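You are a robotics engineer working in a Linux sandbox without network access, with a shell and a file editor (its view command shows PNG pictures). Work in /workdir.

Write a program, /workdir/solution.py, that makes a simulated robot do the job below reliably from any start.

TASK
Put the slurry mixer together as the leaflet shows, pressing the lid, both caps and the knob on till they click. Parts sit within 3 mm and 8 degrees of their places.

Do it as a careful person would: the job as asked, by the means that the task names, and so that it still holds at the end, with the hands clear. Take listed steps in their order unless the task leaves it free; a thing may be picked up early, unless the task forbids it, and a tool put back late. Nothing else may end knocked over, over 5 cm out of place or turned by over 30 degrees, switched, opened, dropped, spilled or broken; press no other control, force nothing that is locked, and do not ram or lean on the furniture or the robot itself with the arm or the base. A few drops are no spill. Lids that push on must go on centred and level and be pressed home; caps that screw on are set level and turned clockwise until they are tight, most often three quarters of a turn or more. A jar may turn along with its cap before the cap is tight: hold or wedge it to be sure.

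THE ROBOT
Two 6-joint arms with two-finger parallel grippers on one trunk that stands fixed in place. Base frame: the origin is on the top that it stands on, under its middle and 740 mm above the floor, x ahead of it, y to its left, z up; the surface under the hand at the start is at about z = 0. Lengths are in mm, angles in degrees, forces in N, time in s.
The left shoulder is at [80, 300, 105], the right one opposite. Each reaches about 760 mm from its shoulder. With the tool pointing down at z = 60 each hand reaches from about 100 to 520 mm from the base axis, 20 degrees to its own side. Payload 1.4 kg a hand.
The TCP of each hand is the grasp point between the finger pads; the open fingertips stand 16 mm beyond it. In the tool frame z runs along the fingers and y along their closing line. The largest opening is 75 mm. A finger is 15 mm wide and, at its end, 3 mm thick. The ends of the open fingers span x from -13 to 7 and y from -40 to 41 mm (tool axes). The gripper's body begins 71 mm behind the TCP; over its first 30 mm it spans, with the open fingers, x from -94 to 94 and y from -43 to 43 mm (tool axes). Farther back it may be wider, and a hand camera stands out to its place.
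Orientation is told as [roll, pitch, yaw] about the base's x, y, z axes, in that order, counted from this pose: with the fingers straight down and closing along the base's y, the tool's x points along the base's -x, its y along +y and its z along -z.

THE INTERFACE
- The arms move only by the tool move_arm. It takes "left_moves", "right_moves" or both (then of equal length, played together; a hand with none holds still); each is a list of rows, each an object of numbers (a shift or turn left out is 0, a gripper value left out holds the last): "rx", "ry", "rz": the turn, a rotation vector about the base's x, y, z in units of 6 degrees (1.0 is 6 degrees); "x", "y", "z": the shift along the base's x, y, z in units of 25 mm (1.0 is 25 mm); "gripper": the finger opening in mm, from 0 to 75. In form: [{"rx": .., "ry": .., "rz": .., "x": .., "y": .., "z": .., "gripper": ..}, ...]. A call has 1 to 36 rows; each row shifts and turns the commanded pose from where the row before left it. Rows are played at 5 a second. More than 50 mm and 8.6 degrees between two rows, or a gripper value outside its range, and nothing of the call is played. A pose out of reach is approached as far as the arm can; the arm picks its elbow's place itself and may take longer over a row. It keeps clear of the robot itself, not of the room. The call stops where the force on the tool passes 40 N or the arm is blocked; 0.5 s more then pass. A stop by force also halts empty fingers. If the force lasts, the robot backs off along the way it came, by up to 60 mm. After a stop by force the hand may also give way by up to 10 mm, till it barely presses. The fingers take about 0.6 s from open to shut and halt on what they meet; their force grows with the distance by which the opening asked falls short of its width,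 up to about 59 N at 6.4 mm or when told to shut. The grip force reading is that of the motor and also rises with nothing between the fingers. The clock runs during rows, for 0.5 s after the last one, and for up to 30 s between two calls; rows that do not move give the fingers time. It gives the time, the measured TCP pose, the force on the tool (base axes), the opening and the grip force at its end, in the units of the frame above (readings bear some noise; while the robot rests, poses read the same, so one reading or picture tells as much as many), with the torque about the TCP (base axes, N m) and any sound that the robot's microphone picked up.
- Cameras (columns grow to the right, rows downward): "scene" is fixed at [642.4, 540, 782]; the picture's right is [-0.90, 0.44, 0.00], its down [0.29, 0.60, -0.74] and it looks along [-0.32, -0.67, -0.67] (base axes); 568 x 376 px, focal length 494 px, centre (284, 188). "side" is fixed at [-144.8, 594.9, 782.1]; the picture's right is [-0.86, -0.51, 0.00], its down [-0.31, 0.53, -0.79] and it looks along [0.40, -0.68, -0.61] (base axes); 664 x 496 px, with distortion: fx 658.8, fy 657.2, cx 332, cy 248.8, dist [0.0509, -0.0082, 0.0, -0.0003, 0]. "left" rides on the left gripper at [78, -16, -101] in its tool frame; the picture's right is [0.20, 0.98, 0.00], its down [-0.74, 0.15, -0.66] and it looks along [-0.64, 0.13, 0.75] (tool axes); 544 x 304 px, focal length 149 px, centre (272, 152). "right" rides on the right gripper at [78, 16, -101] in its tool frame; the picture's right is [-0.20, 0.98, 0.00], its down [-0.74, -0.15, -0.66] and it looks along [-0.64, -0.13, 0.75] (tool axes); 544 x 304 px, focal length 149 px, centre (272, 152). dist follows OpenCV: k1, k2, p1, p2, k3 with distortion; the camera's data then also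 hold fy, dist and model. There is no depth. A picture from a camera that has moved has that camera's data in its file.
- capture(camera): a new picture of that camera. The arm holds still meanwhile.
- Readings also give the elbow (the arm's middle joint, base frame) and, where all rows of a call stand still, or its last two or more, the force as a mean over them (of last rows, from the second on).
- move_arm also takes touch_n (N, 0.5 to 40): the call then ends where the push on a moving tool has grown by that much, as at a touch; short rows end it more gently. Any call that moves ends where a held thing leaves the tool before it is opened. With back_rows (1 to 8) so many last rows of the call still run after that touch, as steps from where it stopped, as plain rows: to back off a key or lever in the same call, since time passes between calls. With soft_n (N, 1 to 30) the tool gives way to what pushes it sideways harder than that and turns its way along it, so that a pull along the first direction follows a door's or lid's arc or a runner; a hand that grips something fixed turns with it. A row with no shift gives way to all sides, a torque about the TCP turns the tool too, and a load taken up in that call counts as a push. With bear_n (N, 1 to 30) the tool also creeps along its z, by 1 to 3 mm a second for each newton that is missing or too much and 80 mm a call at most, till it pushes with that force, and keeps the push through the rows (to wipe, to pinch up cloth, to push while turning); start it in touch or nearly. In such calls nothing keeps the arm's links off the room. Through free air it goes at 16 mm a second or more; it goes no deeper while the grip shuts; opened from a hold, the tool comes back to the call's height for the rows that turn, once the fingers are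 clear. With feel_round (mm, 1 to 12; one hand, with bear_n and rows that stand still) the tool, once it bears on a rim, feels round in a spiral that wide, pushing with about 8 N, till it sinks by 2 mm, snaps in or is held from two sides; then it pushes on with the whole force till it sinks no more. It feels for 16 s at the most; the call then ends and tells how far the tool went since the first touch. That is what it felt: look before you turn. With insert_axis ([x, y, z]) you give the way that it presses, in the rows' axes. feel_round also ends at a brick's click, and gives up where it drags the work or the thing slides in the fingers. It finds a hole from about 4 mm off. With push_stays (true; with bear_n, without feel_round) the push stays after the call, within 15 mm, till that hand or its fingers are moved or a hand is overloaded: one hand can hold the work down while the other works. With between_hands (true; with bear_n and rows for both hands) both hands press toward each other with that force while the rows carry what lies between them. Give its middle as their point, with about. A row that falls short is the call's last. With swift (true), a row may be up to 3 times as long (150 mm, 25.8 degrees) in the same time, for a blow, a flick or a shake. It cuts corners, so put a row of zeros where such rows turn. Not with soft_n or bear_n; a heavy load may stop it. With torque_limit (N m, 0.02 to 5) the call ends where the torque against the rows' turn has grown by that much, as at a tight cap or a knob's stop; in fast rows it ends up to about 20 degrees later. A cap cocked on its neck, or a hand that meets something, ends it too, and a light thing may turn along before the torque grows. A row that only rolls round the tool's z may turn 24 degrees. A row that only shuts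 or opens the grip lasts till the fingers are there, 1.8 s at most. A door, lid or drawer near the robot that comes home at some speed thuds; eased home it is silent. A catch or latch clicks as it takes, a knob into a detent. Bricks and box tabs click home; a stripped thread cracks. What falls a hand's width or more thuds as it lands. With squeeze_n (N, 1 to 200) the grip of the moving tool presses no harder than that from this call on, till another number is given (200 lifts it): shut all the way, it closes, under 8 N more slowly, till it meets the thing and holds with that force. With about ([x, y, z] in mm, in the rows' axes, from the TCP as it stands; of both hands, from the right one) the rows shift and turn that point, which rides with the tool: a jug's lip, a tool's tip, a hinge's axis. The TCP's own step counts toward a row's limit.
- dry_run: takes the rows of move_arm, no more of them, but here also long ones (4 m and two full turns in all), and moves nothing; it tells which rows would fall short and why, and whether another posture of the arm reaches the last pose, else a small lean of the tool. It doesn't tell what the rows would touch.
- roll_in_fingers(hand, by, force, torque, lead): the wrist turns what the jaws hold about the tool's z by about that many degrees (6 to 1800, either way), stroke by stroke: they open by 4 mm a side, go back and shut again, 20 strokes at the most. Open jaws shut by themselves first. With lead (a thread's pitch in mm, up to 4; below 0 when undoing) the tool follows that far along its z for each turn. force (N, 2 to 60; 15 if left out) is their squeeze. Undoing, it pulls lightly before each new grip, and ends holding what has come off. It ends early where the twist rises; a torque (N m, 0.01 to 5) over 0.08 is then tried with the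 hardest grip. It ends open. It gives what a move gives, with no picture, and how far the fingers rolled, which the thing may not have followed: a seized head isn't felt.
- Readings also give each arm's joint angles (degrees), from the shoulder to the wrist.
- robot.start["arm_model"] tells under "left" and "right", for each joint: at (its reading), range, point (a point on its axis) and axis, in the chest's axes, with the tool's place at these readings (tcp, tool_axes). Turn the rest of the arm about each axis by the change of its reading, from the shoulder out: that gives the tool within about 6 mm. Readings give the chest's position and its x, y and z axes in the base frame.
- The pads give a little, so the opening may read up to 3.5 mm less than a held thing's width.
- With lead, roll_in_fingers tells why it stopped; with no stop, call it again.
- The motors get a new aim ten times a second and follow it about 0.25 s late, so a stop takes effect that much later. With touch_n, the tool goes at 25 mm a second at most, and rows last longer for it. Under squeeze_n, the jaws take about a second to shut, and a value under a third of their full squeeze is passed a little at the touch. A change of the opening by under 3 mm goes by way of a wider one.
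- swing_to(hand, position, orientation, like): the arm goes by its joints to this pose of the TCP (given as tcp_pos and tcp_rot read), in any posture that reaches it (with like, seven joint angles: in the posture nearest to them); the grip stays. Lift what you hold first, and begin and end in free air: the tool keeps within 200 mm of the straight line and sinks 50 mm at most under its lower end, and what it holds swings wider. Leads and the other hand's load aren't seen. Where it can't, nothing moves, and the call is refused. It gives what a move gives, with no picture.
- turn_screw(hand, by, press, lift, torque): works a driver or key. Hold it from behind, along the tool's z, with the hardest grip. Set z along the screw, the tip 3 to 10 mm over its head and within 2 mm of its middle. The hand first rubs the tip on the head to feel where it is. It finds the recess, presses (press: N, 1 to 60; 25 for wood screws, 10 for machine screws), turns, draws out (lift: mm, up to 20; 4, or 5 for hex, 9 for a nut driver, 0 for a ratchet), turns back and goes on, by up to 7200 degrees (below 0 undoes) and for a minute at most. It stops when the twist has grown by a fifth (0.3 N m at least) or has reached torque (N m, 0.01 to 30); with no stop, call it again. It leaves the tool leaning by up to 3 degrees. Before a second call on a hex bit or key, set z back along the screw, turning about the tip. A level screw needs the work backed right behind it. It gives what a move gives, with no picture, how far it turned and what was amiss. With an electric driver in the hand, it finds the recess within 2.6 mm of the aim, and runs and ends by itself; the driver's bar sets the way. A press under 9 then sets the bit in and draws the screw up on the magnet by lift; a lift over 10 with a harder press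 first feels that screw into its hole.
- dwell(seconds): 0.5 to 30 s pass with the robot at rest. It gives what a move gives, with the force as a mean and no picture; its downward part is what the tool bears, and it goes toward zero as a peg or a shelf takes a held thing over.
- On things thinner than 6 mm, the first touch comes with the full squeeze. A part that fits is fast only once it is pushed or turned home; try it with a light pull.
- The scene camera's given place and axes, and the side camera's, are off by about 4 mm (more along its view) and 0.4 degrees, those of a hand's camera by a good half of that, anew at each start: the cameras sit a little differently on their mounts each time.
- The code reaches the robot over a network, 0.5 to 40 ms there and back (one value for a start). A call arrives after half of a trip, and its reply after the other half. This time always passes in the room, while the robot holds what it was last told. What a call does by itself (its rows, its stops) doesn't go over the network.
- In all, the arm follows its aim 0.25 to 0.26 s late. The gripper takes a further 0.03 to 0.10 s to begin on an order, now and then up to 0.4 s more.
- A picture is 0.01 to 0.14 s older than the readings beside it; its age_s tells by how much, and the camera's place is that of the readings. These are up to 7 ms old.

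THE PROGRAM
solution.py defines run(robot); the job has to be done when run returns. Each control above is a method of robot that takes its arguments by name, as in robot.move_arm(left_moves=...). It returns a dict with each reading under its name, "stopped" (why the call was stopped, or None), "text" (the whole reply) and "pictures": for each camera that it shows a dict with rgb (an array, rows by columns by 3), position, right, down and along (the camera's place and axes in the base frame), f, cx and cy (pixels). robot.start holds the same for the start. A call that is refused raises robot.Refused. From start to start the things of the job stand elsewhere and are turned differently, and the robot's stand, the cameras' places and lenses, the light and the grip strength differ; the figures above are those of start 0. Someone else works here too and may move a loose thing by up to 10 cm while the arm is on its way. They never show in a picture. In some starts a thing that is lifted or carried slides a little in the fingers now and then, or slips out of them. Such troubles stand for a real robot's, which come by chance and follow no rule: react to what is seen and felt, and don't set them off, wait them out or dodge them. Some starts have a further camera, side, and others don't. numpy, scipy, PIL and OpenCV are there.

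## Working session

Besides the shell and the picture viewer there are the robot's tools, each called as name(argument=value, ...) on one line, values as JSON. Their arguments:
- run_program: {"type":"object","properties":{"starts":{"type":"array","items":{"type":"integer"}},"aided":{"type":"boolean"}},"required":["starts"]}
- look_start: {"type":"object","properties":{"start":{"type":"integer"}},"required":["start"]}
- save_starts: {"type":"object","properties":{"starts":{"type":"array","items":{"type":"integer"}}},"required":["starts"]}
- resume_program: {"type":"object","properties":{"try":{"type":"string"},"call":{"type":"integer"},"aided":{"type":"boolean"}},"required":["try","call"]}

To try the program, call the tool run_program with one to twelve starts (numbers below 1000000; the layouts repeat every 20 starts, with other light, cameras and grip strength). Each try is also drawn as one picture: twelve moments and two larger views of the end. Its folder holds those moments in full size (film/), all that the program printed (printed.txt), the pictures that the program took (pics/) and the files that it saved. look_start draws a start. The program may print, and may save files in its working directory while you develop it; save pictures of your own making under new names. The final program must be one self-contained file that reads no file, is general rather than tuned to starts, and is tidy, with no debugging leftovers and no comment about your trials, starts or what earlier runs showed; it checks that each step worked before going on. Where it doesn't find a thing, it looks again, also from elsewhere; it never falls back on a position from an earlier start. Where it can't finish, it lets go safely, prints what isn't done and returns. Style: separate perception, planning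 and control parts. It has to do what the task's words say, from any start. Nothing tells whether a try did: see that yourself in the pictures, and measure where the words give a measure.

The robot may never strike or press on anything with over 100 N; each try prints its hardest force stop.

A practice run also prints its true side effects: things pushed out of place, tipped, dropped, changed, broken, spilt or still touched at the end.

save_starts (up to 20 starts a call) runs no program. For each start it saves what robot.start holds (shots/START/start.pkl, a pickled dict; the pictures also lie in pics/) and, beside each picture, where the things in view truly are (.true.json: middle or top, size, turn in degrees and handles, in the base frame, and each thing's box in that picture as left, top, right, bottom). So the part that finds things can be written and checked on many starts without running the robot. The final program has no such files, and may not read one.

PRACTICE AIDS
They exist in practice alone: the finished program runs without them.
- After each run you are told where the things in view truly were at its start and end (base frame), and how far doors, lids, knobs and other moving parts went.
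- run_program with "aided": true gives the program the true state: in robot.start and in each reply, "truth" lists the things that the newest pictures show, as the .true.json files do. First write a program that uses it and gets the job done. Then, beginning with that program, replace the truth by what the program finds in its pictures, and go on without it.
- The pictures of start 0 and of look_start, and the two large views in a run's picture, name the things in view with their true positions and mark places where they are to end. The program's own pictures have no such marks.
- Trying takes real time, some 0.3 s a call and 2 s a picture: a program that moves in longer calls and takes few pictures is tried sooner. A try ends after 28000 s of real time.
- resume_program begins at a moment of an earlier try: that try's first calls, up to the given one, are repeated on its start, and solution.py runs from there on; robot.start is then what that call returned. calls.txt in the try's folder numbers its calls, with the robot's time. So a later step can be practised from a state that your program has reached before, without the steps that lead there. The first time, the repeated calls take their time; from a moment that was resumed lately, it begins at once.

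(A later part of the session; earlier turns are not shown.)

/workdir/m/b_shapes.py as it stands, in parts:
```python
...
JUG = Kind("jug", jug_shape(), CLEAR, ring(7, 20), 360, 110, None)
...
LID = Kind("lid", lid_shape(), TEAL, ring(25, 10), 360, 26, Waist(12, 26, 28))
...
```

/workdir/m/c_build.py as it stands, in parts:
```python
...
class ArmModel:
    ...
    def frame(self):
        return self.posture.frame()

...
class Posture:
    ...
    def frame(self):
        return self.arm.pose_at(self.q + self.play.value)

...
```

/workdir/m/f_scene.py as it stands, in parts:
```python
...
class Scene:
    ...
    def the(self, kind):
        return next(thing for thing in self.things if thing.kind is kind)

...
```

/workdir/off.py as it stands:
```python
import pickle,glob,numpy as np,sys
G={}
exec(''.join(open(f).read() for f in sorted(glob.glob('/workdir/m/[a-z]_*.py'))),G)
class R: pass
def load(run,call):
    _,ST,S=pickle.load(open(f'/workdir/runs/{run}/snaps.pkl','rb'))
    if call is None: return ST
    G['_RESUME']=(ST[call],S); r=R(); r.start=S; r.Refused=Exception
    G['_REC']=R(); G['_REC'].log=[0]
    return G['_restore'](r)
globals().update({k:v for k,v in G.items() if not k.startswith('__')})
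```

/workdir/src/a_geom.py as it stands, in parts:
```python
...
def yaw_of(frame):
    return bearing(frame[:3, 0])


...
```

```bash
cd /workdir && grep "find jug\|SAVE\|placed\|SETB" runs/048_start340/notes.txt | cut -c1-170; grep " watch " runs/048_start340/notes.txt | sed 's/.*\(^[0-9]*\) .*\(jug [^]]*]\).*/\1 \2/' | awk 'NR%3==1' | cut -c1-100 | head -30; python3 - <<'EOF'
from off import *
for run in ['048_start340','048_start348']:
  for c in load(run,None):
    j=load(run,c); print(run,c,round(float(yaw_of(j.scene.the(JUG).frame())),1),round(float(yaw_of(j.scene.the(LID).frame())),1),j.scene.the(JUG).position)
EOF
```

```text
46 find jug 0.53 [ 243.68 -177.99    0.  ]
46 SAVE 0 cpu 58
46 SAVE 0 cpu 63
86 placed shaft [([247.0, -177.0, 83.0], -8.0, 0, [6.0, 159.0])] [([241.0, -196.0, 55.0], -107.0, 0, [0.0, 110.0])]
88 SAVE 1 cpu 69
122 placed beater [([247.0, -176.0, 43.0], 176.0, 0, [28.0, 59.0]), ([367.0, 26.0, 15.0], -46.0, 0, [0.0, 30.0])] [([241.0, -196.0, 55.0], -107.0, 0, [0.0, 110.0])]
124 SAVE 2 cpu 77
158 placed spacer [([247.0, -177.0, 65.0], -8.0, 0, [59.0, 71.0])] [([241.0, -196.0, 55.0], -107.0, 0, [0.0, 110.0])]
160 SAVE 3 cpu 84
197 placed beater [([247.0, -177.0, 43.0], 176.0, 0, [28.0, 59.0]), ([247.0, -177.0, 85.0], -96.0, 0, [70.0, 101.0])] [([241.0, -196.0, 55.0], -107.0, 0, [0.0, 110.0])]
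199 SAVE 4 cpu 91
244 placed lid [([247.0, -177.0, 115.0], -95.0, 0, [102.0, 128.0])] [([241.0, -196.0, 55.0], -107.0, 0, [0.0, 110.0])]
246 SAVE 5 cpu 100
286 placed spout cap [([213.0, -174.0, 123.0], 50.0, 0, [115.0, 130.0])] [([241.0, -196.0, 55.0], -107.0, 0, [0.0, 110.0])]
288 SAVE 6 cpu 108
330 placed bush [([246.0, -177.0, 126.0], 176.0, 0, [115.0, 138.0])] [([241.0, -196.0, 55.0], -107.0, 0, [0.0, 110.0])]
332 SAVE 7 cpu 116
337 SETBACK it is not where it was
424 placed crank [([246.0, -197.0, 149.0], -96.0, 6, [134.0, 164.0])] [([241.0, -196.0, 55.0], -107.0, 0, [0.0, 110.0])]
426 SAVE 8 cpu 140
460 placed shaft cap [([247.0, -176.0, 158.0], -111.0, 0, [150.0, 165.0])] [([241.0, -196.0, 55.0], -107.0, 0, [0.0, 110.0])]
462 SAVE 9 cpu 147
521 placed knob [([239.0, -218.0, 160.0], -122.0, 1, [145.0, 174.0])] [([241.0, -196.0, 55.0], -107.0, 0, [0.0, 110.0])]
58 jug 0.27 [ 0.37 -0.35 -0.    0.    0.   -0.  ]
71 jug 0.35 [-0.12 -0.3   0.    0.    0.    1.19]
82 jug 0.31 [-0.05 -0.34  0.    0.    0.    0.19]
106 jug 0.37 [-0.06  0.19  0.    0.    0.    1.64]
117 jug 0.38 [-0.1   0.28  0.    0.    0.    2.05]
143 jug 0.38 [ 0.13 -0.29 -0.    0.    0.   -0.27]
153 jug 0.35 [-0.2   0.21  0.    0.    0.   -0.53]
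180 jug 0.39 [0.26 0.15 0.   0.   0.   2.1 ]
192 jug 0.35 [-0.1   0.26  0.    0.    0.    2.59]
217 jug 0.35 [-0.78 -0.13  0.    0.    0.   -0.  ]
226 jug 0.37 [-0.19 -0.31  0.    0.    0.    0.22]
238 jug 0.41 [-0.04 -0.43  0.    0.    0.    0.35]
270 jug 0.39 [0.37 0.16 0.   0.   0.   0.81]
281 jug 0.39 [-0.01 -0.01  0.   -0.    0.    0.82]
309 jug 0.34 [ 0.78 -0.84 -0.   -0.   -0.   -0.26]
318 jug 0.32 [ 0.22 -0.98  0.   -0.    0.    0.34]
330 jug 0.32 [ 0.52 -0.92 -0.   -0.   -0.   -0.14]
407 jug 0.24 [-0.77 -0.03  0.   -0.   -0.    2.  ]
418 jug 0.28 [0.26 0.06 0.   0.   0.   0.71]
440 jug 0.35 [ 0.71 -0.28 -0.    0.   -0.    0.6 ]
452 jug 0.28 [-0.24 -0.22  0.   -0.    0.    0.72]
480 jug 0.29 [ 0.25 -0.04  0.    0.   -0.   -0.29]
490 jug 0.32 [ 0.15  0.16  0.    0.    0.   -0.05]
502 jug 0.31 [-0.82  1.38  0.    0.    0.   -1.3 ]
511 jug 0.38 [-0.3   0.8   0.    0.    0.   -0.99]
521 jug 0.34 [-0.19  0.55  0.    0.    0.   -1.  ]
048_start340 46 -107.0 -73.0 [ 243.34 -178.19   -0.  ]
048_start340 88 -97.9 -73.0 [ 243.04 -177.85    0.  ]
048_start340 124 -95.1 -73.0 [ 243.39 -177.98    0.  ]
048_start340 160 -97.2 -73.0 [ 243.35 -177.9     0.  ]
048_start340 199 -95.0 -73.0 [ 243.85 -177.8     0.  ]
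048_start340 246 -95.0 -94.9 [ 242.98 -177.65    0.  ]
048_start340 288 -94.5 -95.4 [ 243.39 -177.72    0.  ]
048_start340 332 -95.5 -95.0 [ 242.44 -178.16    0.  ]
048_start340 426 -95.5 -95.0 [ 243.11 -177.88    0.  ]
048_start340 462 -95.4 -95.2 [ 243.7  -176.81    0.  ]
048_start348 44 76.0 95.8 [ 373.88 -137.83    0.  ]
048_start348 81 76.4 95.8 [ 373.84 -137.49    0.  ]
048_start348 117 76.4 95.8 [ 374.03 -138.19    0.  ]
048_start348 157 76.4 95.8 [ 373.61 -138.11    0.  ]
048_start348 198 76.3 95.8 [ 373.32 -138.4     0.  ]
048_start348 246 76.0 75.8 [ 373.08 -138.63    0.  ]
048_start348 283 75.7 73.8 [ 373.92 -136.64    0.  ]
048_start348 338 75.9 71.0 [ 373.35 -138.32    0.  ]
048_start348 378 75.4 71.1 [ 373.22 -138.92    0.  ]
048_start348 414 75.9 70.4 [ 373.28 -138.35    0.  ]
```

```bash
cd /workdir && S=$(grep "SAVE 6" runs/048_start357/notes.txt | cut -d' ' -f1); awk -v s=$S '$1>=s' runs/048_start357/notes.txt | grep -v "drift\|checkjug\|jugmatch\|watch\|settle\|confirm\|lined" | cut -c1-200 | head -70
```

```text
298 SAVE 6 cpu 109
298 grasp bush 45.74 True tilt 25 [ 22.  27.  92.  37.  78. -21.] [ 32.   3.  96.  57.  77. -24.]
304 down [-0.15 -0.57  0.24  0.25  0.19  0.11]
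306 down [-0.89 -0.13 -0.16  0.03  0.08  0.04]
307 grip 23.10
309 hold 0.33 0.33 [ 0.84  0.8  -0.41 -0.56  1.77  0.22] [-0.04  0.53  0.88 -0.43  1.86  0.13] 23.10
312 hold 0.29 0.29 [-0.13  0.54 -0.11 -0.91 -0.5   0.3 ] [-1.46  0.    1.89 -0.39 -0.64  0.22] 23.10
316 hold 0.47 0.48 [-0.5  -0.01  0.81 -0.09 -0.2   0.18] [-0.71 -0.16  0.93  0.37 -0.59  0.29] 23.10
332 in [  0.42   0.17 -20.36] [1.5, 0.3, 1.0]
334 seen [  0.03   0.27 -20.38] [([347.0, -95.0, 151.0], 4.0, 2, [138.0, 163.0])]
344 in [ 0.28 -0.94 -1.46] [-2.5, -2.1, 6.9]
346 seen [-1.02  0.77 -0.45] [([346.0, -95.0, 139.0], -1.0, 4, [126.0, 152.0])]
354 in [ 0.13 -0.89 -1.27] [-0.8, -0.5, 6.6]
356 seen [-0.34  0.94 -0.69] [([347.0, -96.0, 138.0], -1.0, 5, [125.0, 151.0])]
370 in [-0.25 -0.76 -1.97] [-1.6, -2.0, 7.1]
372 seen [-0.72  0.65 -0.84] [([346.0, -96.0, 138.0], -3.0, 4, [125.0, 151.0])]
373 SETBACK it does not go on
380 hold 0.39 0.39 [ 0.68  0.02 -0.57  0.14  0.7  -0.04] [ 0.39 -0.11 -0.01  0.32  1.07 -0.16] 23.10
384 hold 0.56 0.56 [-1.06 -0.09  0.83  0.01 -1.81 -0.16] [-1.44 -0.27  1.05  0.3  -2.48 -0.27] 23.10
398 in [ -0.36  -0.67 -20.34] [1.6, -0.7, 0.2]
400 seen [ -0.41  -0.82 -20.07] [([348.0, -96.0, 150.0], -4.0, 2, [138.0, 163.0])]
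408 in [-1.37 -0.5  -0.2 ] [-4.0, -3.5, 4.0]
410 seen [-1.41  1.3   0.47] [([347.0, -94.0, 139.0], 0.0, 3, [127.0, 152.0])]
426 in [-0.37 -0.07 -1.68] [-1.9, -1.6, 7.4]
428 seen [-0.5  0.9 -0.8] [([347.0, -95.0, 138.0], -1.0, 3, [126.0, 151.0])]
437 in [ 0.31 -0.53 -2.35] [-2.9, -1.8, 4.7]
439 seen [ 0.25  0.98 -1.17] [([346.0, -96.0, 138.0], 0.0, 4, [125.0, 151.0])]
440 SETBACK it does not go on
447 hold 0.24 0.24 [ 0.15  0.54 -0.21 -1.33  0.17  0.47] [-0.68  0.33  0.85 -1.31 -0.37  0.32] 23.10
451 grasp bush 48.52 True tilt 25 [  2.  -8. 134.  29.  96.  19.] [34.  2. 98. 54. 87.  1.]
455 down [-0.86  0.32 -1.08  0.26  0.31  0.04]
457 down [ 0.66 -0.01  1.1   0.04 -0.04 -0.27]
458 grip 23.70
460 hold 0.35 0.35 [ 0.54  0.58 -0.32  0.76  1.27  0.41] [-0.35  0.37  0.92  0.78  1.13  0.38] 23.70
463 hold 0.54 0.55 [ 0.57  0.28 -0.68 -0.69  1.46  0.62] [ 0.4   0.2  -0.25 -1.01  2.09 -0.04] 23.70
467 hold 0.51 0.51 [-0.55 -0.16  0.84 -0.15  0.02  0.17] [-0.58 -0.15  0.87 -0.15 -0.04  0.18] 23.70
477 in [ -0.62   0.29 -21.28] [-1.1, -0.2, -0.5]
479 seen [ -0.41  -0.46 -21.15] [([349.0, -95.0, 149.0], 0.0, 3, [137.0, 162.0])]
487 in [-0.58  0.33 -0.48] [-2.9, -1.7, 5.5]
489 seen [-1.17  1.33  0.14] [([348.0, -95.0, 139.0], 2.0, 4, [126.0, 152.0])]
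499 in [-1.79  0.73 -0.56] [-1.7, -0.6, 7.6]
501 seen [-1.21  1.63  0.62] [([349.0, -94.0, 139.0], 2.0, 3, [127.0, 152.0])]
510 in [-1.87  1.27 -0.52] [-2.5, -1.7, 5.9]
512 seen [-2.03  1.42  0.54] [([349.0, -93.0, 139.0], 2.0, 3, [127.0, 152.0])]
513 SETBACK it does not go on
520 hold 0.26 0.28 [-0.14  0.01  0.29  0.44  0.15  0.05] [-4.39 -0.71  3.54 -0.93 -6.48 -1.51] 23.60
524 grasp bush 47.56 True tilt 25 [  2.  -6. 132.  30.  99.  28.] [37.  2. 97. 55. 97. 23.]
528 down [ 0.5  -0.25 -0.6   0.05  0.09  0.04]
530 down [ 0.27  0.68  0.37  0.09  0.11 -0.1 ]
531 TEXT heard: thud, thud
531 SETBACK the fingers did not close on it
562 refind bush 0.26 (array([ 230.03, -315.44,   -0.  ]), 0) [([667.0, -925.0, -728.0], -78.0, 180, [-740.0, -716.0])]
602 refind bush 0.17 (array([215.47, 129.83,  12.74]), 90) [([667.0, -925.0, -728.0], -78.0, 180, [-740.0, -716.0])]
642 refind bush 0.18 (array([216.89, 209.06,   8.77]), 75) [([667.0, -925.0, -728.0], -78.0, 180, [-740.0, -716.0])]
642 END cpu 224
```

```bash
cd /workdir && ls && wc -l m/* && cat m/f_scene.py
```

```text
b.py
bak
cal1.py
cal2.py
cal3.py
cq.py
cq2.py
cq3.py
d1.py
d10.py
d11.py
d12.py
d2.py
d3.py
d4.py
d5.py
d6.py
d7.py
d8.py
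d9.py
dev.py
e1.py
e10.py
e11.py
e12.py
e13.py
e14.py
e15.py
e16.py
e2.py
e3.py
e4.py
e5.py
e6.py
e7.py
e8.py
e9.py
ed.py
fb.py
lib.py
lt.py
m
mont.py
n.sh
o1.txt
o2.txt
off.py
old
p1.py
pics
rp.py
rs.py
runs
shots
shp.py
sl.py
sn.py
solution.py
src
st.py
start0
t.py
t1.py
t10.py
t11.py
t12.py
t13.py
t14.py
t15.py
t16.py
t17.py
t18.py
t19.py
t2.py
t20.py
t21.py
t22.py
t23.py
t24.py
t25.py
t3.py
t3b.py
t4.py
t5.py
t6.py
t7.py
t8.py
t9.py
td.py
tr.py
v
v114.png
x_drop.py
x_inj.py
x_inj2.py
y1.py
y2.py
y3.py
   128 m/a_geom.py
   221 m/b_shapes.py
   198 m/c_build.py
   319 m/d_view.py
   164 m/e_find.py
   217 m/f_scene.py
   313 m/g_plan.py
   166 m/h_control.py
   492 m/i_job.py
    73 m/z_dev.py
  2291 total
# ======================================================================
# Perception: keeping track of the scene
# ======================================================================

THERE = 0.27                                    # the least edge match of a thing that is where expected,
FAINT = 0.18                                    # and of one that is clear, tumbled or behind the jug
LOOSE = on_table(2, 4)                          # how well the pose of a part on the table is known,
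IN_HAND = [1.2, 1.2, 1.2, 1.5, 1.5, 3.0]        # that of a held part,
JUG_PLAY = on_table(1.5, 2)                     # and that of the jug


class Scene:
    """What is known of the arms and the things, kept up to date with the hands' cameras."""

    def __init__(self, robot):
        self.robot = robot
        self.left, self.right = (ArmModel(robot.start, side) for side in ("left", "right"))
        self.things = []
        self.homes = []         # places on the table where parts have stood
        self.fence = 0.0        # the leaflet stands beyond the farthest part
        self.grasped = None     # the pose that the held part had in the hand when the fingers closed
        self.alarms = 0         # how often in the present step the jug seemed to be gone

    def other(self, arm):
        return self.left if arm is self.right else self.right

    def the(self, kind):
        return next(thing for thing in self.things if thing.kind is kind)

    def mixer(self):
        """The jug and all that has been put on it."""
        return [thing for thing in self.things if thing.rests_on(self.the(JUG))]

    def held(self):
        return next((thing for thing in self.things if thing.parent is self.right), None)

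    def yard(self):
        """Border lines of the area in which nothing stands but the mixer's parts."""
        return ConvexHull(np.array([*self.homes, self.right.kinematics.foot])[:, :2]).equations

    def picture(self, arm):
        picture = self.robot.capture(camera=arm.side)["pictures"][arm.side]
        arm.read_picture(picture)
        return View(arm, picture, self.other(arm))

    def look(self, *arms):
        """Take pictures, and find from them where the hands truly are among the things that stand about."""
        views = [self.picture(arm) for arm in arms]
        standing = [thing for thing in self.things if thing is not self.held()]
        for view in views:
            realign([view], standing, view.arm.drift, self.things)
            adjust([view], standing, [view.arm.drift], self.things, (2, 1.5))
        _note('drift', *[view.arm.drift.value.round(1) for view in views])
        return views

    def calibrate(self, views):
        """Estimate the arms' errors and the poses of all things together."""
        free = self.left.errors + self.right.errors + [view.posture.play for view in views]
        adjust(views, self.things, free + [thing.shift for thing in self.things], reaches=(4, 3, 2, 1.5))

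    def take_stock(self, views):
        """Find all parts in pictures from all round, and return the kinds that are missing."""
        self.things = []
        calibrate_roughly(views)
        missing = [LID, KNOB, SPOUT_CAP, SPACER, BEATER, BEATER]
        for faint in ([], [STAND, JUG, SHAFT_CAP, BUSH, CRANK], []):
            sweep, missing = Sweep(views), missing + faint
            for kind in list(missing):
                score, thing = sweep.find(kind, self.things)
                _note('find', kind.name, float(score), thing and thing.position)
                if score > enough(kind):
                    self.things.append(thing.loosen(on_table(5, 10)))
                    missing.remove(kind)
            self.calibrate(views)
            for thing in self.things:
                self.find_turn(views, thing)
        if not missing:
            for thing in self.things:
                self.note_home(thing.loosen(JUG_PLAY if thing.kind is JUG else LOOSE))
            shaft = Thing(SHAFT).put(pose(STAND.height * UP), [0.3, 0.3, 0, 1, 1, 3], self.the(STAND))
            self.things.append(shaft)
            self.find_turn(views, shaft)
            self.fence = max(self.fence, leaflet_foot(views, self.fence, self.the(JUG).position[1]) - 5)
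        return missing

    def note_home(self, thing):
        self.homes.append(thing.position * (1, 1, 0))
        self.fence = max(self.fence, thing.extent()[:, 0].max() + 12)

    def update(self, views, sought):
        """Find anew the sought part and whatever else has been moved, and return what is still missing."""
        loose = [thing for thing in self.things if not thing.parent]
        gone = [thing for thing in loose if thing is sought or not self.confirm(best_views(views, thing, 6), thing)]
        sweep = Sweep(views, STRAY_AREA)
        for thing in list(gone):
            others = [t for t in self.things if not any(t.rests_on(lost) for lost in gone)]
            score, found = sweep.find_fallen(thing, others) if thing.fallen else sweep.find(thing.kind, others)
            _note('refind', thing.kind.name, float(score), found and (found.position, round(lean_of(found.frame()))), _truth(thing.kind.name))
            if score > enough(thing.kind) - 0.07 * thing.fallen:
                self.note_home(thing.put(*found.loosen(thing.shift.sigma).place()))
                gone.remove(thing)
                thing.fallen = lean_of(thing.frame()) > 45
                if not thing.fallen:
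                    self.find_turn(views, thing)
            elif thing is sought:
                thing.fallen = thing.kind in TUMBLES
        shaft = self.the(SHAFT)
        if shaft.parent is self.the(STAND):
            self.find_turn(views, shaft)
            gone += [] if self.confirm(best_views(views, shaft, 6), shaft) else [shaft]
        return gone

    def find_turn(self, views, thing):
        """Try a thing at all turns about its axis."""
        if thing.kind.period:
            views, origin, sigma = best_views(views, thing, 9), thing.local(), thing.shift.sigma
            turns = origin @ turned(np.arange(0, thing.kind.period, 5.0))
            best = max(turns, key=lambda turn: likeness(views, thing.put(turn, sigma, thing.parent)))
            adjust(views, [thing.put(best, sigma, thing.parent)], [thing.shift], self.things)

    def hidden(self, view, thing):
        """Whether a picture cannot show a thing well, since it is behind another or behind the jug's wall."""
        core, others = apply(thing.frame(), thing.kind.core), [t for t in self.things if t is not thing]
        sight = apply(inverse(self.the(JUG).frame()), np.linspace(view.frame()[:3, 3], core.mean(0), 200))
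        return view.shows(core, others).mean() < 0.3 or JUG.shape.distance(sight).min() < 4

    def confirm(self, views, thing):
        """Fit a thing anew about where it was. If it is not there, leave it as it was and say so."""
        before = thing.loosen().shift
        for scale in (1, 3):
            thing.loosen(scale * np.maximum(before.sigma, LOOSE))
            fit(views, thing, self.things)
            _note('confirm', thing.kind.name, float(presence(views, thing, self.things)), thing.shift.value)
            if presence(views, thing, self.things) > (FAINT if thing.fallen else THERE):
                thing.loosen(before.sigma)
                return True
            thing.shift = before
        return False

    def hold(self, part, local, sigma=IN_HAND):
        """Take a part to be in the right hand. Sigma counts from its waist, with y from finger to finger."""
        pad, beside = apply(inverse(local), [PAD, PAD + (0, 1, 0)])
        pivot = upright((*part.kind.waist.at, pad[2]), bearing(beside - pad) - 90)
        if part.kind is LID:    # its turn shows only in the spout, which a finger may hide
            sigma = [*sigma[:5], sigma[5] / 5]
        return part.put(local @ pivot, sigma, self.right, inverse(pivot))

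    def refit_hold(self, views):
        """Fit the held part, allowing that it has slid along its axis or swung between the fingers."""
        def fitted(local, slack=None):
            if slack:
                search(views, self.hold(part, local, slack), self.things, 3000)
            return fit(views, self.hold(part, part.local() if slack else local), self.things), part.local()

        part = self.held()
        was, waist = part.local(), part.kind.waist
        slack = [2, 0, 0.4 * (waist.high - waist.low), 0, 3 if part.kind is SHAFT else 8, 5 * (part.kind is CRANK)]
        stayed = fitted(was)
        moved = max(fitted(was, slack), fitted(self.grasped, slack), key=lambda result: result[0])
        _note('hold', float(stayed[0]), float(moved[0]), difference(was, stayed[1]), difference(was, moved[1]), self.right.opening)
        if moved[0] > stayed[0] + (0.05 if len(views) > 1 or part.kind is SHAFT else 0.2):
            self.hold(part, moved[1])
        else:
            self.hold(part, stayed[1] if len(views) > 1 or part.kind.period else was)
        return max(moved[0], stayed[0])

    def watch(self, views):
        """Fit the poses of the mixer and of the held part."""
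        things = self.mixer() + [thing for thing in self.things if thing is self.held()]
        jug, shaft = self.the(JUG), self.the(SHAFT)
        if self.jug_match(views) < THERE + 0.08:
            realign(views, self.mixer(), jug.loosen(on_table(6, 8)).shift, self.things)
            jug.loosen(JUG_PLAY)
        elif np.any(abs(jug.shift.value) > 1.5 * jug.shift.sigma):
            jug.loosen()
        if shaft.rests_on(jug):
            shaft.origin, shaft.shift.value[5] = shaft.origin @ turned(shaft.shift.value[5]), 0.0
            realign(views, [thing for thing in things if thing.rests_on(shaft)], shaft.shift, self.things)
        if self.held():
            search(views, self.held().loosen(), self.things, 200)
        adjust(views, self.things, [view.arm.drift for view in views] + [thing.shift for thing in things])
        _note('watch', *[f'{t.kind.name} {presence(views, t, self.things):.2f} {t.shift.value}' for t in things if t.kind in (JUG, SHAFT, LID, CRANK) or t.parent is self.right])
        _snap(views, things)
        _note('jugmatch', len(views), float(self.jug_match(views)), [round(float(self.jug_match([v])), 2) for v in views], jug.position)
        self.expect_jug(self.jug_match(views), THERE if len(views) > 1 else FAINT)

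    def check_jug(self, views):
        """Make sure that the jug has not been moved, if its place is in view."""
        jug = self.the(JUG)
        if any(view.shows(apply(jug.frame(), ring(47, 1))).mean() >= 0.5 for view in views):
            _note('checkjug', float(presence(views, jug, self.things)))
            self.expect_jug(presence(views, jug, self.things), FAINT)

    def expect_jug(self, match, least):
        """The clear jug hardly shows from some sides. Each time it had to be found anew, less of it need be seen."""
        if match < least - 0.07 * self.alarms:
            self.alarms += 1
            raise Lost("the jug is not where it was")

    def gauge(self, views):
        """Find how the beaters and the crank lie within their play on the shaft."""
        for thing in self.mixer():
            if thing.kind in (BEATER, CRANK):
                realign(views, [t for t in self.things if t.rests_on(thing)], thing.shift, self.things)
        adjust(views, self.things, [view.arm.drift for view in views] + [thing.shift for thing in self.mixer()])
        _snap(views, self.mixer()[::-1])

    def jug_match(self, views):
        return max(presence(views, thing, self.things) for thing in self.mixer() if thing.kind in (JUG, LID))

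    def heights(self, views, part):
        """How much it looks as if a part of the mixer were on its seat, and each millimetre above it."""
        scores = likeness(views, part, self.things, part.shift.value + np.outer(range(60), np.eye(6)[2]))
        _note('sits', part.kind.name, float(presence(views, part, self.things)), scores[:8], scores[4:].max())
        return scores
```

```bash
cd /workdir && cat m/i_job.py
```

```text
# ======================================================================
# Control: the job
# ======================================================================

PARKED = np.array([0, -20, 95, 70, 90, 0.0])
# Postures, well above all things, from which the hands' cameras together see the whole work area.
TOUR = {
    "left": [(20, -5, 88, 84, 90, -60), (35, 20, 58, 84, 100, -90), (52, 5, 76, 80, 100, -100),
             (50, 28, 52, 70, 80, -30), (58, 20, 58, 84, 90, 40), (45, -5, 88, 84, 90, 0)],
    "right": [(-10, -5, 88, 84, 90, 0), (-20, -5, 88, 84, 90, -110), (-20, 20, 58, 84, 100, -70),
              (5, 33, 41, 84, 85, -90), (20, -5, 88, 84, 100, -112), (25, -20, 100, 78, 90, -40),
              (10, 20, 58, 84, 90, 10), (35, 25, 52, 84, 80, -30), (58, -5, 88, 84, 95, -20),
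              (50, 28, 52, 70, 90, 60), (35, 33, 41, 84, 100, 105), (55, 10, 70, 84, 80, 112),
              (25, -5, 88, 84, 80, 112)]}
TRIES = 14      # for each step


class Job:
    def __init__(self, robot):
        self.scene = Scene(robot)
        self.hand, self.eye = Arm(robot, self.scene.right), Arm(robot, self.scene.left)
        self.random = np.random.default_rng(0)
        self.home = None            # where the part of the present step was last taken from
        self.rise = 0.0             # how much higher than planned it is grasped, if the fingers met its wider foot
        self.holds = {}             # for each part on the mixer, the hand's pose in its frame when it was let go
        self.done = []

    # Getting about

    def travel(self, arm, goal, opening=None, stops=()):
        """Go to a posture through free air, and tell whether there was a way.

        On its way to the stops of a grasp, the hand looks for the jug before it goes below the rim.
        """
        for path in itertools.islice(Space(self.scene, arm.model, opening and [opening]).paths(goal), 3):
            if arm.allows(path, stops):
                pause = np.flatnonzero(arm.model.pose_at(path)[:, 2, 3] > JUG.height + 25).max(initial=0)
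                if len(stops) and 0 < pause < len(path) - 3:
                    arm.glide(path[:pause + 1], opening=opening)
                    self.scene.check_jug(self.scene.look(arm.model))
                    path = path[pause:]
                arm.glide(path, opening=opening)
                arm.model.drift.value = np.zeros(6)
                return True
        _note('no way', arm.side, goal.round())
        return False

    @staticmethod
    def parked(arm):
        return abs(arm.model.q - PARKED).max() < 3

    def park(self, arm):
        if not (self.parked(arm) or self.travel(arm, PARKED)):
            raise Setback(f"the {arm.side} arm finds no free way back")

    def withdraw(self):
        """Lift the right hand, and what it holds, clear of the table, the shaft or the mixer."""
        scene, arm = self.scene, self.scene.right
        frame, part = arm.frame(), scene.held()
        bottom = part.extent()[:, 2].min() if part else frame[2, 3] - FINGER[0, 0]
        lift = min(HOVER, 2 * HOVER - bottom)
        for tall in sorted(scene.things, key=lambda thing: thing.kind is JUG):
            if tall is not part and norm((frame[:3, 3] - tall.position)[:2]) < {SHAFT: 25, JUG: 60}.get(tall.kind, 0):
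                lift = max(t.extent()[:, 2].max() for t in scene.things if t.rests_on(tall)) + 18 - bottom
        frames = hover(arm, frame, np.linspace(0, lift, 7)[1:])
        frames = frames[np.minimum.accumulate(arm.kinematics.room(arm.joints_for(frames)) > 1.5)]
        if lift > 2 and len(frames):
            self.hand.slide(frames, 7)

    # Looking

    @staticmethod
    def roam(arm, q):
        """Go about as far as a posture high above all things."""
        with suppress(Setback):
            arm.glide(np.linspace(arm.model.q, q, 20), opening=0)

    def tour(self, arms, varied):
        """Pictures of the work area from all round."""
        views = []
        for arm in arms:
            for q in TOUR[arm.side]:
                self.roam(arm, q + varied * self.random.uniform(-1, 1, 6) * (9, 0, 0, 0, 8, 3))
                views.append(self.scene.picture(arm.model))
            self.roam(arm, PARKED)
        return views

    def survey(self):
        for arm in (self.eye, self.hand):
            with suppress(Setback):
                arm.slide(hand_pose((*arm.model.frame()[:2, 3], 235), 0, 24), 22)
            self.roam(arm, PARKED)
        for attempt in range(3):
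            missing = self.scene.take_stock(self.tour((self.eye, self.hand), attempt > 0))
            if not missing:
                return
        raise Stuck("not found: " + ", ".join(kind.name for kind in missing))

    def look_for(self, part):
        """Look round until both the part and the jug are found again."""
        self.park(self.eye)
        self.park(self.hand)
        free = [self.eye] if self.scene.held() else [self.hand, self.eye]
        for attempt in range(3):
            gone = self.scene.update(self.tour(free[:attempt + 1], attempt > 0), part)
            if part not in gone and self.scene.the(JUG) not in gone:
                return
        raise Stuck("not found: " + ", ".join(thing.kind.name for thing in gone))

    def post_eye(self, points, hand_poses):
        """Bring the left camera to where it sees these points while the right hand takes those poses."""
        scene, arm = self.scene, self.scene.right
        postures = arm.joints_for(hand_poses)
        space = Space(scene, scene.left, other_at=np.r_[[arm.q], postures[arm.kinematics.room(postures) > 0]])
        across = bearing(points.mean(0) - (arm.frame() @ arm.mount)[:3, 3])
        screens = [(hand_shape(arm.opening), hand_poses[0])] + [(t.shape, t.frame()) for t in scene.mixer()]
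        if not any(self.travel(self.eye, q) for q in viewpoints(space, points, across, screens, self.random)[:6]):
            raise Setback("the left hand finds no place to watch from")

    def watch(self):
        views = self.scene.look(self.scene.left, self.scene.right)
        self.scene.watch(views)
        return views

    # Taking and carrying

    def approach(self, part, moves, lifts, attempt):
        """Bring the open hand over a part for the best move that the robot allows, and return that move."""
        arm, barred = self.scene.right, []
        inward = max(6 - 2 * attempt, 0) * unit(arm.kinematics.foot - part.position)
        for move in sorted(moves, key=lambda move: attempt / 2 * self.random.normal() - move.score):
            frames = hover(arm, part.frame() @ move.hold, lifts)
            way = arm.joints_for(np.r_[frames, shifted(frames[-1:], inward)])
            if len(barred) < 25 and all(abs(way[-1] - q).max() > 5 for q in barred):
                _note('grasp', part.kind.name, float(move.score), move.final, 'tilt', round(-np.degrees(np.arcsin((part.frame() @ move.hold)[2, 0]))), way[-1].round(), arm.joints_for(move.place @ move.hold).round())
                if self.travel(self.hand, way[0], part.kind.waist.width + SPREAD, way):
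                    return move
                barred.append(way[-1])
        raise Setback("there is no way to grasp it")

    def grips(self, part):
        """Shut the fingers, and tell whether they have the part between them."""
        widths = [part.kind.waist.width, part.kind.height] if part.fallen else [part.kind.waist.width]
        return min(widths) - 4 < self.hand.grip(0) < max(widths) + 2

    def fetch(self, part, moves, attempt):
        """Pick a part up for one of these moves, and return that move."""
        scene, hand, arm = self.scene, self.hand, self.scene.right
        width, lifts = part.kind.waist.width, np.array([HOVER, 30, 15, 0])
        move = self.approach(part, moves, lifts, attempt)
        for stage in (lifts[1:3], lifts[3:]):
            views = scene.look(arm)
            scene.check_jug(views)
            there = scene.confirm(views, part) or scene.hidden(views[0], part)
            _snap(views, [part])
            if not there:
                raise Lost("it is not where it was")
            if ease(Space(scene, arm, ignore=[part]), part.frame() @ move.hold, lifts, -3) < -99:
                raise Setback("it has to be grasped another way")
            frames = hover(arm, part.frame() @ move.hold, stage + self.rise)
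            hand.slide(frames, 3 * len(stage))
            _note('down', difference(frames[-1], arm.frame()))
            if not hand.settle(frames[-1], 1.5 * len(stage), min(2 + attempt / 2, 6)):
                raise Lost("something is in the hand's way")
        if not self.grips(part):
            self.rise = np.clip(self.rise + 2.5 * np.sign(arm.opening - width), 0, 5)
            raise Lost("the fingers did not close on it")
        _note('grip', float(arm.opening))
        self.home, local = part.place(), inverse(arm.frame()) @ part.frame()
        middle = apply(local, (*part.kind.waist.at, part.kind.waist.low + 6))
        scene.grasped = shifted(local, (0, -middle[1], 0))
        scene.hold(part, scene.grasped)
        self.withdraw()
        views = scene.look(arm)
        if scene.refit_hold(views) < 0.08 and not scene.hidden(views[0], part):
            hand.slide(hover(arm, frames[-1], lifts[1:]), 4, free=False)
            self.lose(part)
            raise Lost("it is not in the fingers")
        _snap(views, [part])
        return move

    def lose(self, part):
        part.put(*self.home).fallen = part.kind in TUMBLES

    def carry(self, part, step, moves):
        """Take the held part to above the place of the first move that works, or else back to where it was."""
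        scene, arm = self.scene, self.scene.right
        moves = moves + [Move(0, inverse(part.local()), Thing(part.kind).put(*self.home).frame(), False)]
        for move in moves:
            frame = hover(arm, move.place @ move.hold, heights_of(scene, step)[1] if move.final else HOVER)
            if self.travel(self.hand, arm.kinematics.within(arm.joints_for(frame), 3)):
                return move
        raise Setback("there is no way to carry it")

    def set_down(self, part, place):
        """Put the held part on the table, or the shaft back in its stand."""
        scene, arm = self.scene, self.scene.right
        scene.refit_hold(scene.look(arm))
        frame = place @ inverse(part.local())
        frames = hover(arm, frame, [30, 5 - SHAFT_FOOT if part.kind is SHAFT else 8])
        self.hand.slide(frames)
        if part.kind is SHAFT:
            self.hand.settle(frames[-1], 0.7)
        self.hand.slide(hover(arm, frame, -3), 1.5, free=False)
        if part.kind is SHAFT and part.position[2] > place[2, 3] + 8:
            raise Setback("it does not go into its stand")
        resting = upright(part.position * (1, 1, 0), yaw_of(part.frame())), LOOSE
        self.hand.grip(part.kind.waist.width + SPREAD)
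        part.put(*(self.home if part.kind is SHAFT else resting))
        self.withdraw()
        if part.fallen:
            self.look_for(part)

    # Fitting

    def line_up(self, part, gate):
        """Bring the held part to just over a gate, correcting by sight until it is centred."""
        scene, hand = self.scene, self.hand
        for height in (8, 3, 3, 3):
            goal = aim_at(scene, part, gate, gate.touch + height)
            if norm(difference(goal, scene.right.frame())) > 3:
                hand.slide(goal, 4)
            if height == 3:
                hand.settle(goal, 0.7)
            self.watch()
            _note('lined', offset_from(scene, part, gate), 'miss', difference(goal, hand.model.frame()))
            if height == 3 and norm(offset_from(scene, part, gate)[:2]) < 1.0:
                return

    def thread(self, part, gate):
        scene, hand = self.scene, self.hand
        for _ in range(3):
            self.line_up(part, gate)
            hand.slide(aim_at(scene, part, gate, gate.through - 5), 1.5, free=False)
            _note('in', offset_from(scene, part, gate), hand.reply['right_ft_force'])
            if part.kind is SHAFT and offset_from(scene, part, gate)[2] < gate.through - gate.touch - 3.5:
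                raise Setback("it went down beside its socket")
            self.watch()
            _note('seen', offset_from(scene, part, gate), _truth(part.kind.name))
            *aside, above = offset_from(scene, part, gate)
            if hand.clicks or (above < -0.4 * (gate.touch - gate.through) and norm(aside) < 5):
                return
            hand.slide(raised(scene.right.frame(), 8 - above), 3, free=False)
        raise Setback("it does not go on")

    def press(self, part, point, strokes, clicks):
        """Press down on a point of a part, harder and harder, until so many clicks have been heard.

        The knob gets light, short strokes. A hard one levers the shaft cap off, and under
        a lasting load on the crank the beaters creep round the shaft.
        """
        hand, q = self.hand, self.scene.right.q
        bear, rise = (hand.jab, 1.5) if part.kind is KNOB else (hand.push, 6)
        for force in 8 + rise * np.arange(strokes):
            if hand.clicks < clicks:
                bear(q, point, -force * UP)
                _note('press', force, hand.reply['right_ft_force'], hand.clicks)
        if part.kind is not KNOB:
            hand.push(hand.model.q, point, 0 * UP)

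    def return_to(self, part):
        """Get ready to touch a part of the mixer again, and return the pose in which to hold it."""
        if self.parked(self.eye):
            waist = pose((*part.kind.waist.at, 0))
            for hold in waist @ turned([0, 15, -15, 35, -35, 60, -60]) @ inverse(waist) @ self.holds[part]:
                if self.travel(self.hand, self.scene.right.joints_for(raised(part.frame() @ hold, 35))):
                    self.holds[part] = hold
                    break
            else:
                raise Setback("there is no way back to it")
            self.post_eye(part.position + np.outer([-10, 10, 30], UP), (part.frame() @ hold)[None])
        self.watch()
        return part.frame() @ self.holds[part]

    def press_from_above(self, part):
        """Press on a part that has been let go, with the fingertips on its top, and tell whether it clicked."""
        hand, frame, before = self.hand, self.return_to(part), self.hand.clicks
        top = apply(part.frame(), part.kind.height * UP)
        tip = min(apply(frame, [(x, 0, FINGER[0, 0]) for x in FINGER[0, 1:3]]), key=lambda point: point[2])
        frame = shifted(frame, top - tip)
        hand.slide(raised(frame, 20))
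        hand.grip(20 if part.kind is LID else 2)
        hand.slide(raised(frame, 10), 4)
        hand.settle(raised(frame, 10), 1.0)
        hand.slide(raised(frame, -3), 1.5, free=False)
        self.press(part, top, 5, before + 1)
        self.withdraw()
        return hand.clicks > before

    def refasten(self, step):
        """If something was heard to spring loose and not to click again, press the last parts home once more."""
        hand = self.hand
        for part, its_step in list(zip(self.holds, STEPS))[-2:]:
            if its_step.clicks and hand.clicks - hand.pops < step.clicks:
                self.park(self.eye)
                self.press_from_above(part)
                self.park(self.eye)
        hand.clicks, hand.pops = int(step.clicks), 0

    def turn_crank(self, within, *regard):
        """With the crank or its knob in the fingers, turn the shaft by what is seen to be amiss."""
        scene, shaft = self.scene, self.scene.the(SHAFT)
        for _ in range(3):
            scene.gauge(self.watch())
            amiss, axis = crank_amiss(scene, *regard), pose(scene.the(CRANK).position)
            _note(' held amiss', regard, float(amiss), _yaws(scene))
            if abs(amiss) < within:
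                return
            turns = axis @ turned(np.linspace(0, amiss, 5)[1:]) @ inverse(axis)
            self.hand.slide(turns @ scene.right.frame(), 1.5, free=False)
            shaft.origin = shaft.origin @ turned(amiss)

    def point_crank(self, part, within):
        """Turn the shaft by its crank or by the knob, until the crank stays over the jug's handle.

        The crank has play on the shaft. If the beaters are askew, it goes as far as they need and then comes back.
        """
        scene, hand, opening = self.scene, self.hand, part.kind.waist.width + SPREAD
        self.post_eye(works_of(scene), self.return_to(part)[None])
        for attempt in range(5):
            scene.gauge(self.watch())
            _note('amiss', float(crank_amiss(scene)), _yaws(scene))
            askew = attempt < 2 and abs(crank_amiss(scene, 1)) > (2 + attempt) * within
            if abs(crank_amiss(scene)) < within + 0.3 * attempt and not askew:
                return
            frame = part.frame() @ self.holds[part]
            hand.slide(raised(frame, [25, 0]), 3, opening)
            hand.settle(frame, 1.0)
            hand.grip(0)
            if askew:
                self.turn_crank(within, 1)
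            self.turn_crank(within / 2)
            hand.grip(opening)
            self.withdraw()
        raise Setback("the crank does not stay over the handle")

    def fit(self, part, step):
        """Put the held part on the mixer, and let go of it there."""
        scene, hand, arm = self.scene, self.hand, self.scene.right
        views = scene.look(arm)
        scene.refit_hold(views)
        scene.watch(views)
        seat, lowest = seat_of(scene, step)[:3, 3], heights_of(scene, step)[0]
        first = step.gates[0]
        mouth = apply(scene.the(first.host).frame(), (*first.at, first.touch))
        at_mouth = aim_at(scene, part, first, first.touch)
        self.post_eye(np.linspace(mouth + 20 * UP, seat - 10 * UP, 5),
                      raised(at_mouth, np.linspace(0, seat[2] + lowest - mouth[2] - 10, 3)))
        views = scene.look(scene.left, arm)
        scene.refit_hold(views)
        scene.watch(views)
        hand.clicks = 0
        for gate in step.gates:
            self.thread(part, gate)
        if step.clicks:
            self.press(part, part.position, 4, 1)
        if lowest:
            hand.slide(aim_at(scene, part, first, step.seat[2] + lowest), 4, free=False)
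        self.let_go(part, step)

    def let_go(self, part, step):
        host = self.scene.the(step.host)
        turn = yaw_of(inverse(host.frame()) @ part.frame())
        if step.host is SHAFT and part.kind.period:
            turn -= wrap(turn, 90)
        self.holds[part] = inverse(part.local())
        part.put(upright(step.seat, turn), step.play, host)
        self.hand.grip(part.kind.waist.width + 0.7 * SPREAD)
        self.withdraw()

    def inspect(self, part, slack):
        """Make sure by sight that a part sits, if need be from other sides. Thin wires may take several views."""
        scores = 0
        for attempt in range(4):
            if attempt or self.parked(self.eye):
                self.post_eye(part.position + np.outer([-10, 10, 30], UP), self.scene.right.frame()[None])
            scores = self.scene.heights(self.watch(), part) + scores * (part.kind is BEATER)
            if scores.argmax() <= slack and scores.max() > (0.75 if part.kind is BEATER else 1.2) * FAINT:
                return True
        return False

    # The steps

    def regroup(self, part, step, lost):
        """After a setback, get clear and, if something is lost, find out where things are."""
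        scene, width = self.scene, part.kind.waist.width
        if part is not scene.held():
            self.hand.grip(np.clip(scene.right.opening, width, width + SPREAD) + 4)
        elif step.clicks and self.hand.clicks:
            self.let_go(part, step)
        elif not self.grips(part):
            seat, lost = seat_of(scene, step), True
            if norm((part.position - seat[:3, 3])[:2]) > 6:
                self.lose(part)
            else:
                self.let_go(part, step)
        self.withdraw()
        self.park(self.eye)
        if lost:
            self.look_for(part)

    def keep_trying(self, act, part, step):
        """Repeat an act until it tells that it is done, regrouping after each setback."""
        setback, self.rise, self.hand.clicks, self.scene.alarms = None, 0.0, 0, 0
        for attempt in range(TRIES):
            try:
                if setback:
                    self.regroup(part, step, isinstance(setback, Lost) or attempt % 3 == 0)
                setback = None
                if act(part, step, attempt):
                    return
            except Setback as trouble:
                print(f"Setback with the {part.kind.name}: {trouble}")
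                _note('SETBACK', trouble)
                setback = trouble
        raise Stuck(f"the {part.kind.name} could not be put in its place")

    def put_aside(self, part, step, attempt):
        def moves():
            return [move for move in moves_for(self.scene, part, step) if not move.final]

        if part is not self.scene.held():
            self.fetch(part, moves(), attempt)
        self.set_down(part, self.carry(part, step, moves()).place)
        return True

    def put_on(self, part, step, attempt):
        scene, final = self.scene, attempt % 2 == 1
        if part.fallen:
            moves = [] if part is scene.held() else [self.fetch(part, turns_for(scene, part, self.random), attempt)]
            self.set_down(part, self.carry(part, step, moves).place)
            return False
        if part is not scene.held() and part not in scene.mixer():
            final = self.fetch(part, moves_for(scene, part, step, 16 + 8 * attempt), attempt).final
        if part is scene.held():
            move = self.carry(part, step, sorted(moves_for(scene, part, step), key=lambda m: m.final != final))
            if not move.final:
                self.set_down(part, move.place)
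                return False
            self.fit(part, step)
        if not (self.hand.clicks or self.inspect(part, 10 if step.clicks else 3)):
            self.lose(part)
            raise Lost("it is not on its seat")
        if step.clicks and not (self.hand.clicks or self.press_from_above(part)):
            part.put(raised(part.frame(), 2), IN_HAND)
            raise Lost("it did not click")
        self.refasten(step)
        if part.kind in (CRANK, KNOB):
            self.point_crank(part, 1.5 if part.kind is KNOB else 8)
        _note('placed', part.kind.name, _truth(part.kind.name), _truth('jug'))
        self.park(self.eye)
        return not self.hand.pops

    def assemble(self):
        scene = self.scene
        if not scene.things:  # DEV
            self.survey()
            _save(self)
        if not self.done:  # DEV
            for part, step in [(t, s) for t in scene.things for s in STEPS[1:] if t.kind is s.kind]:
                if hemmed_in(scene, part):
                    self.keep_trying(self.put_aside, part, step)
        for step in STEPS[len(self.done):]:
            _save(self)
            part = next(t for t in scene.things if t.kind is step.kind and t not in scene.mixer())
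            self.keep_trying(self.put_on, part, step)
            self.done.append(step)

    def clear_away(self):
        """Put down what is still held, and take both hands out of the way."""
        part = self.scene.held()
        if part:
            self.withdraw()
            self.park(self.eye)
            self.keep_trying(self.put_aside, part, next(step for step in STEPS if step.kind is part.kind))
        if not self.parked(self.hand):
            self.withdraw()
        self.park(self.eye)
        self.park(self.hand)


def run(robot):
    job = _restore(robot) or Job(robot)
    try:
        job.assemble()
        print("The mixer is put together.")
    except (Setback, Stuck, robot.Refused) as trouble:
        print(f"Stopped: {trouble}. Not put on: " + ", ".join(step.kind.name for step in STEPS[len(job.done):]))
    try:
        job.clear_away()
    except (Setback, Stuck, robot.Refused) as trouble:
        print(f"The hands could not be put away: {trouble}")
```

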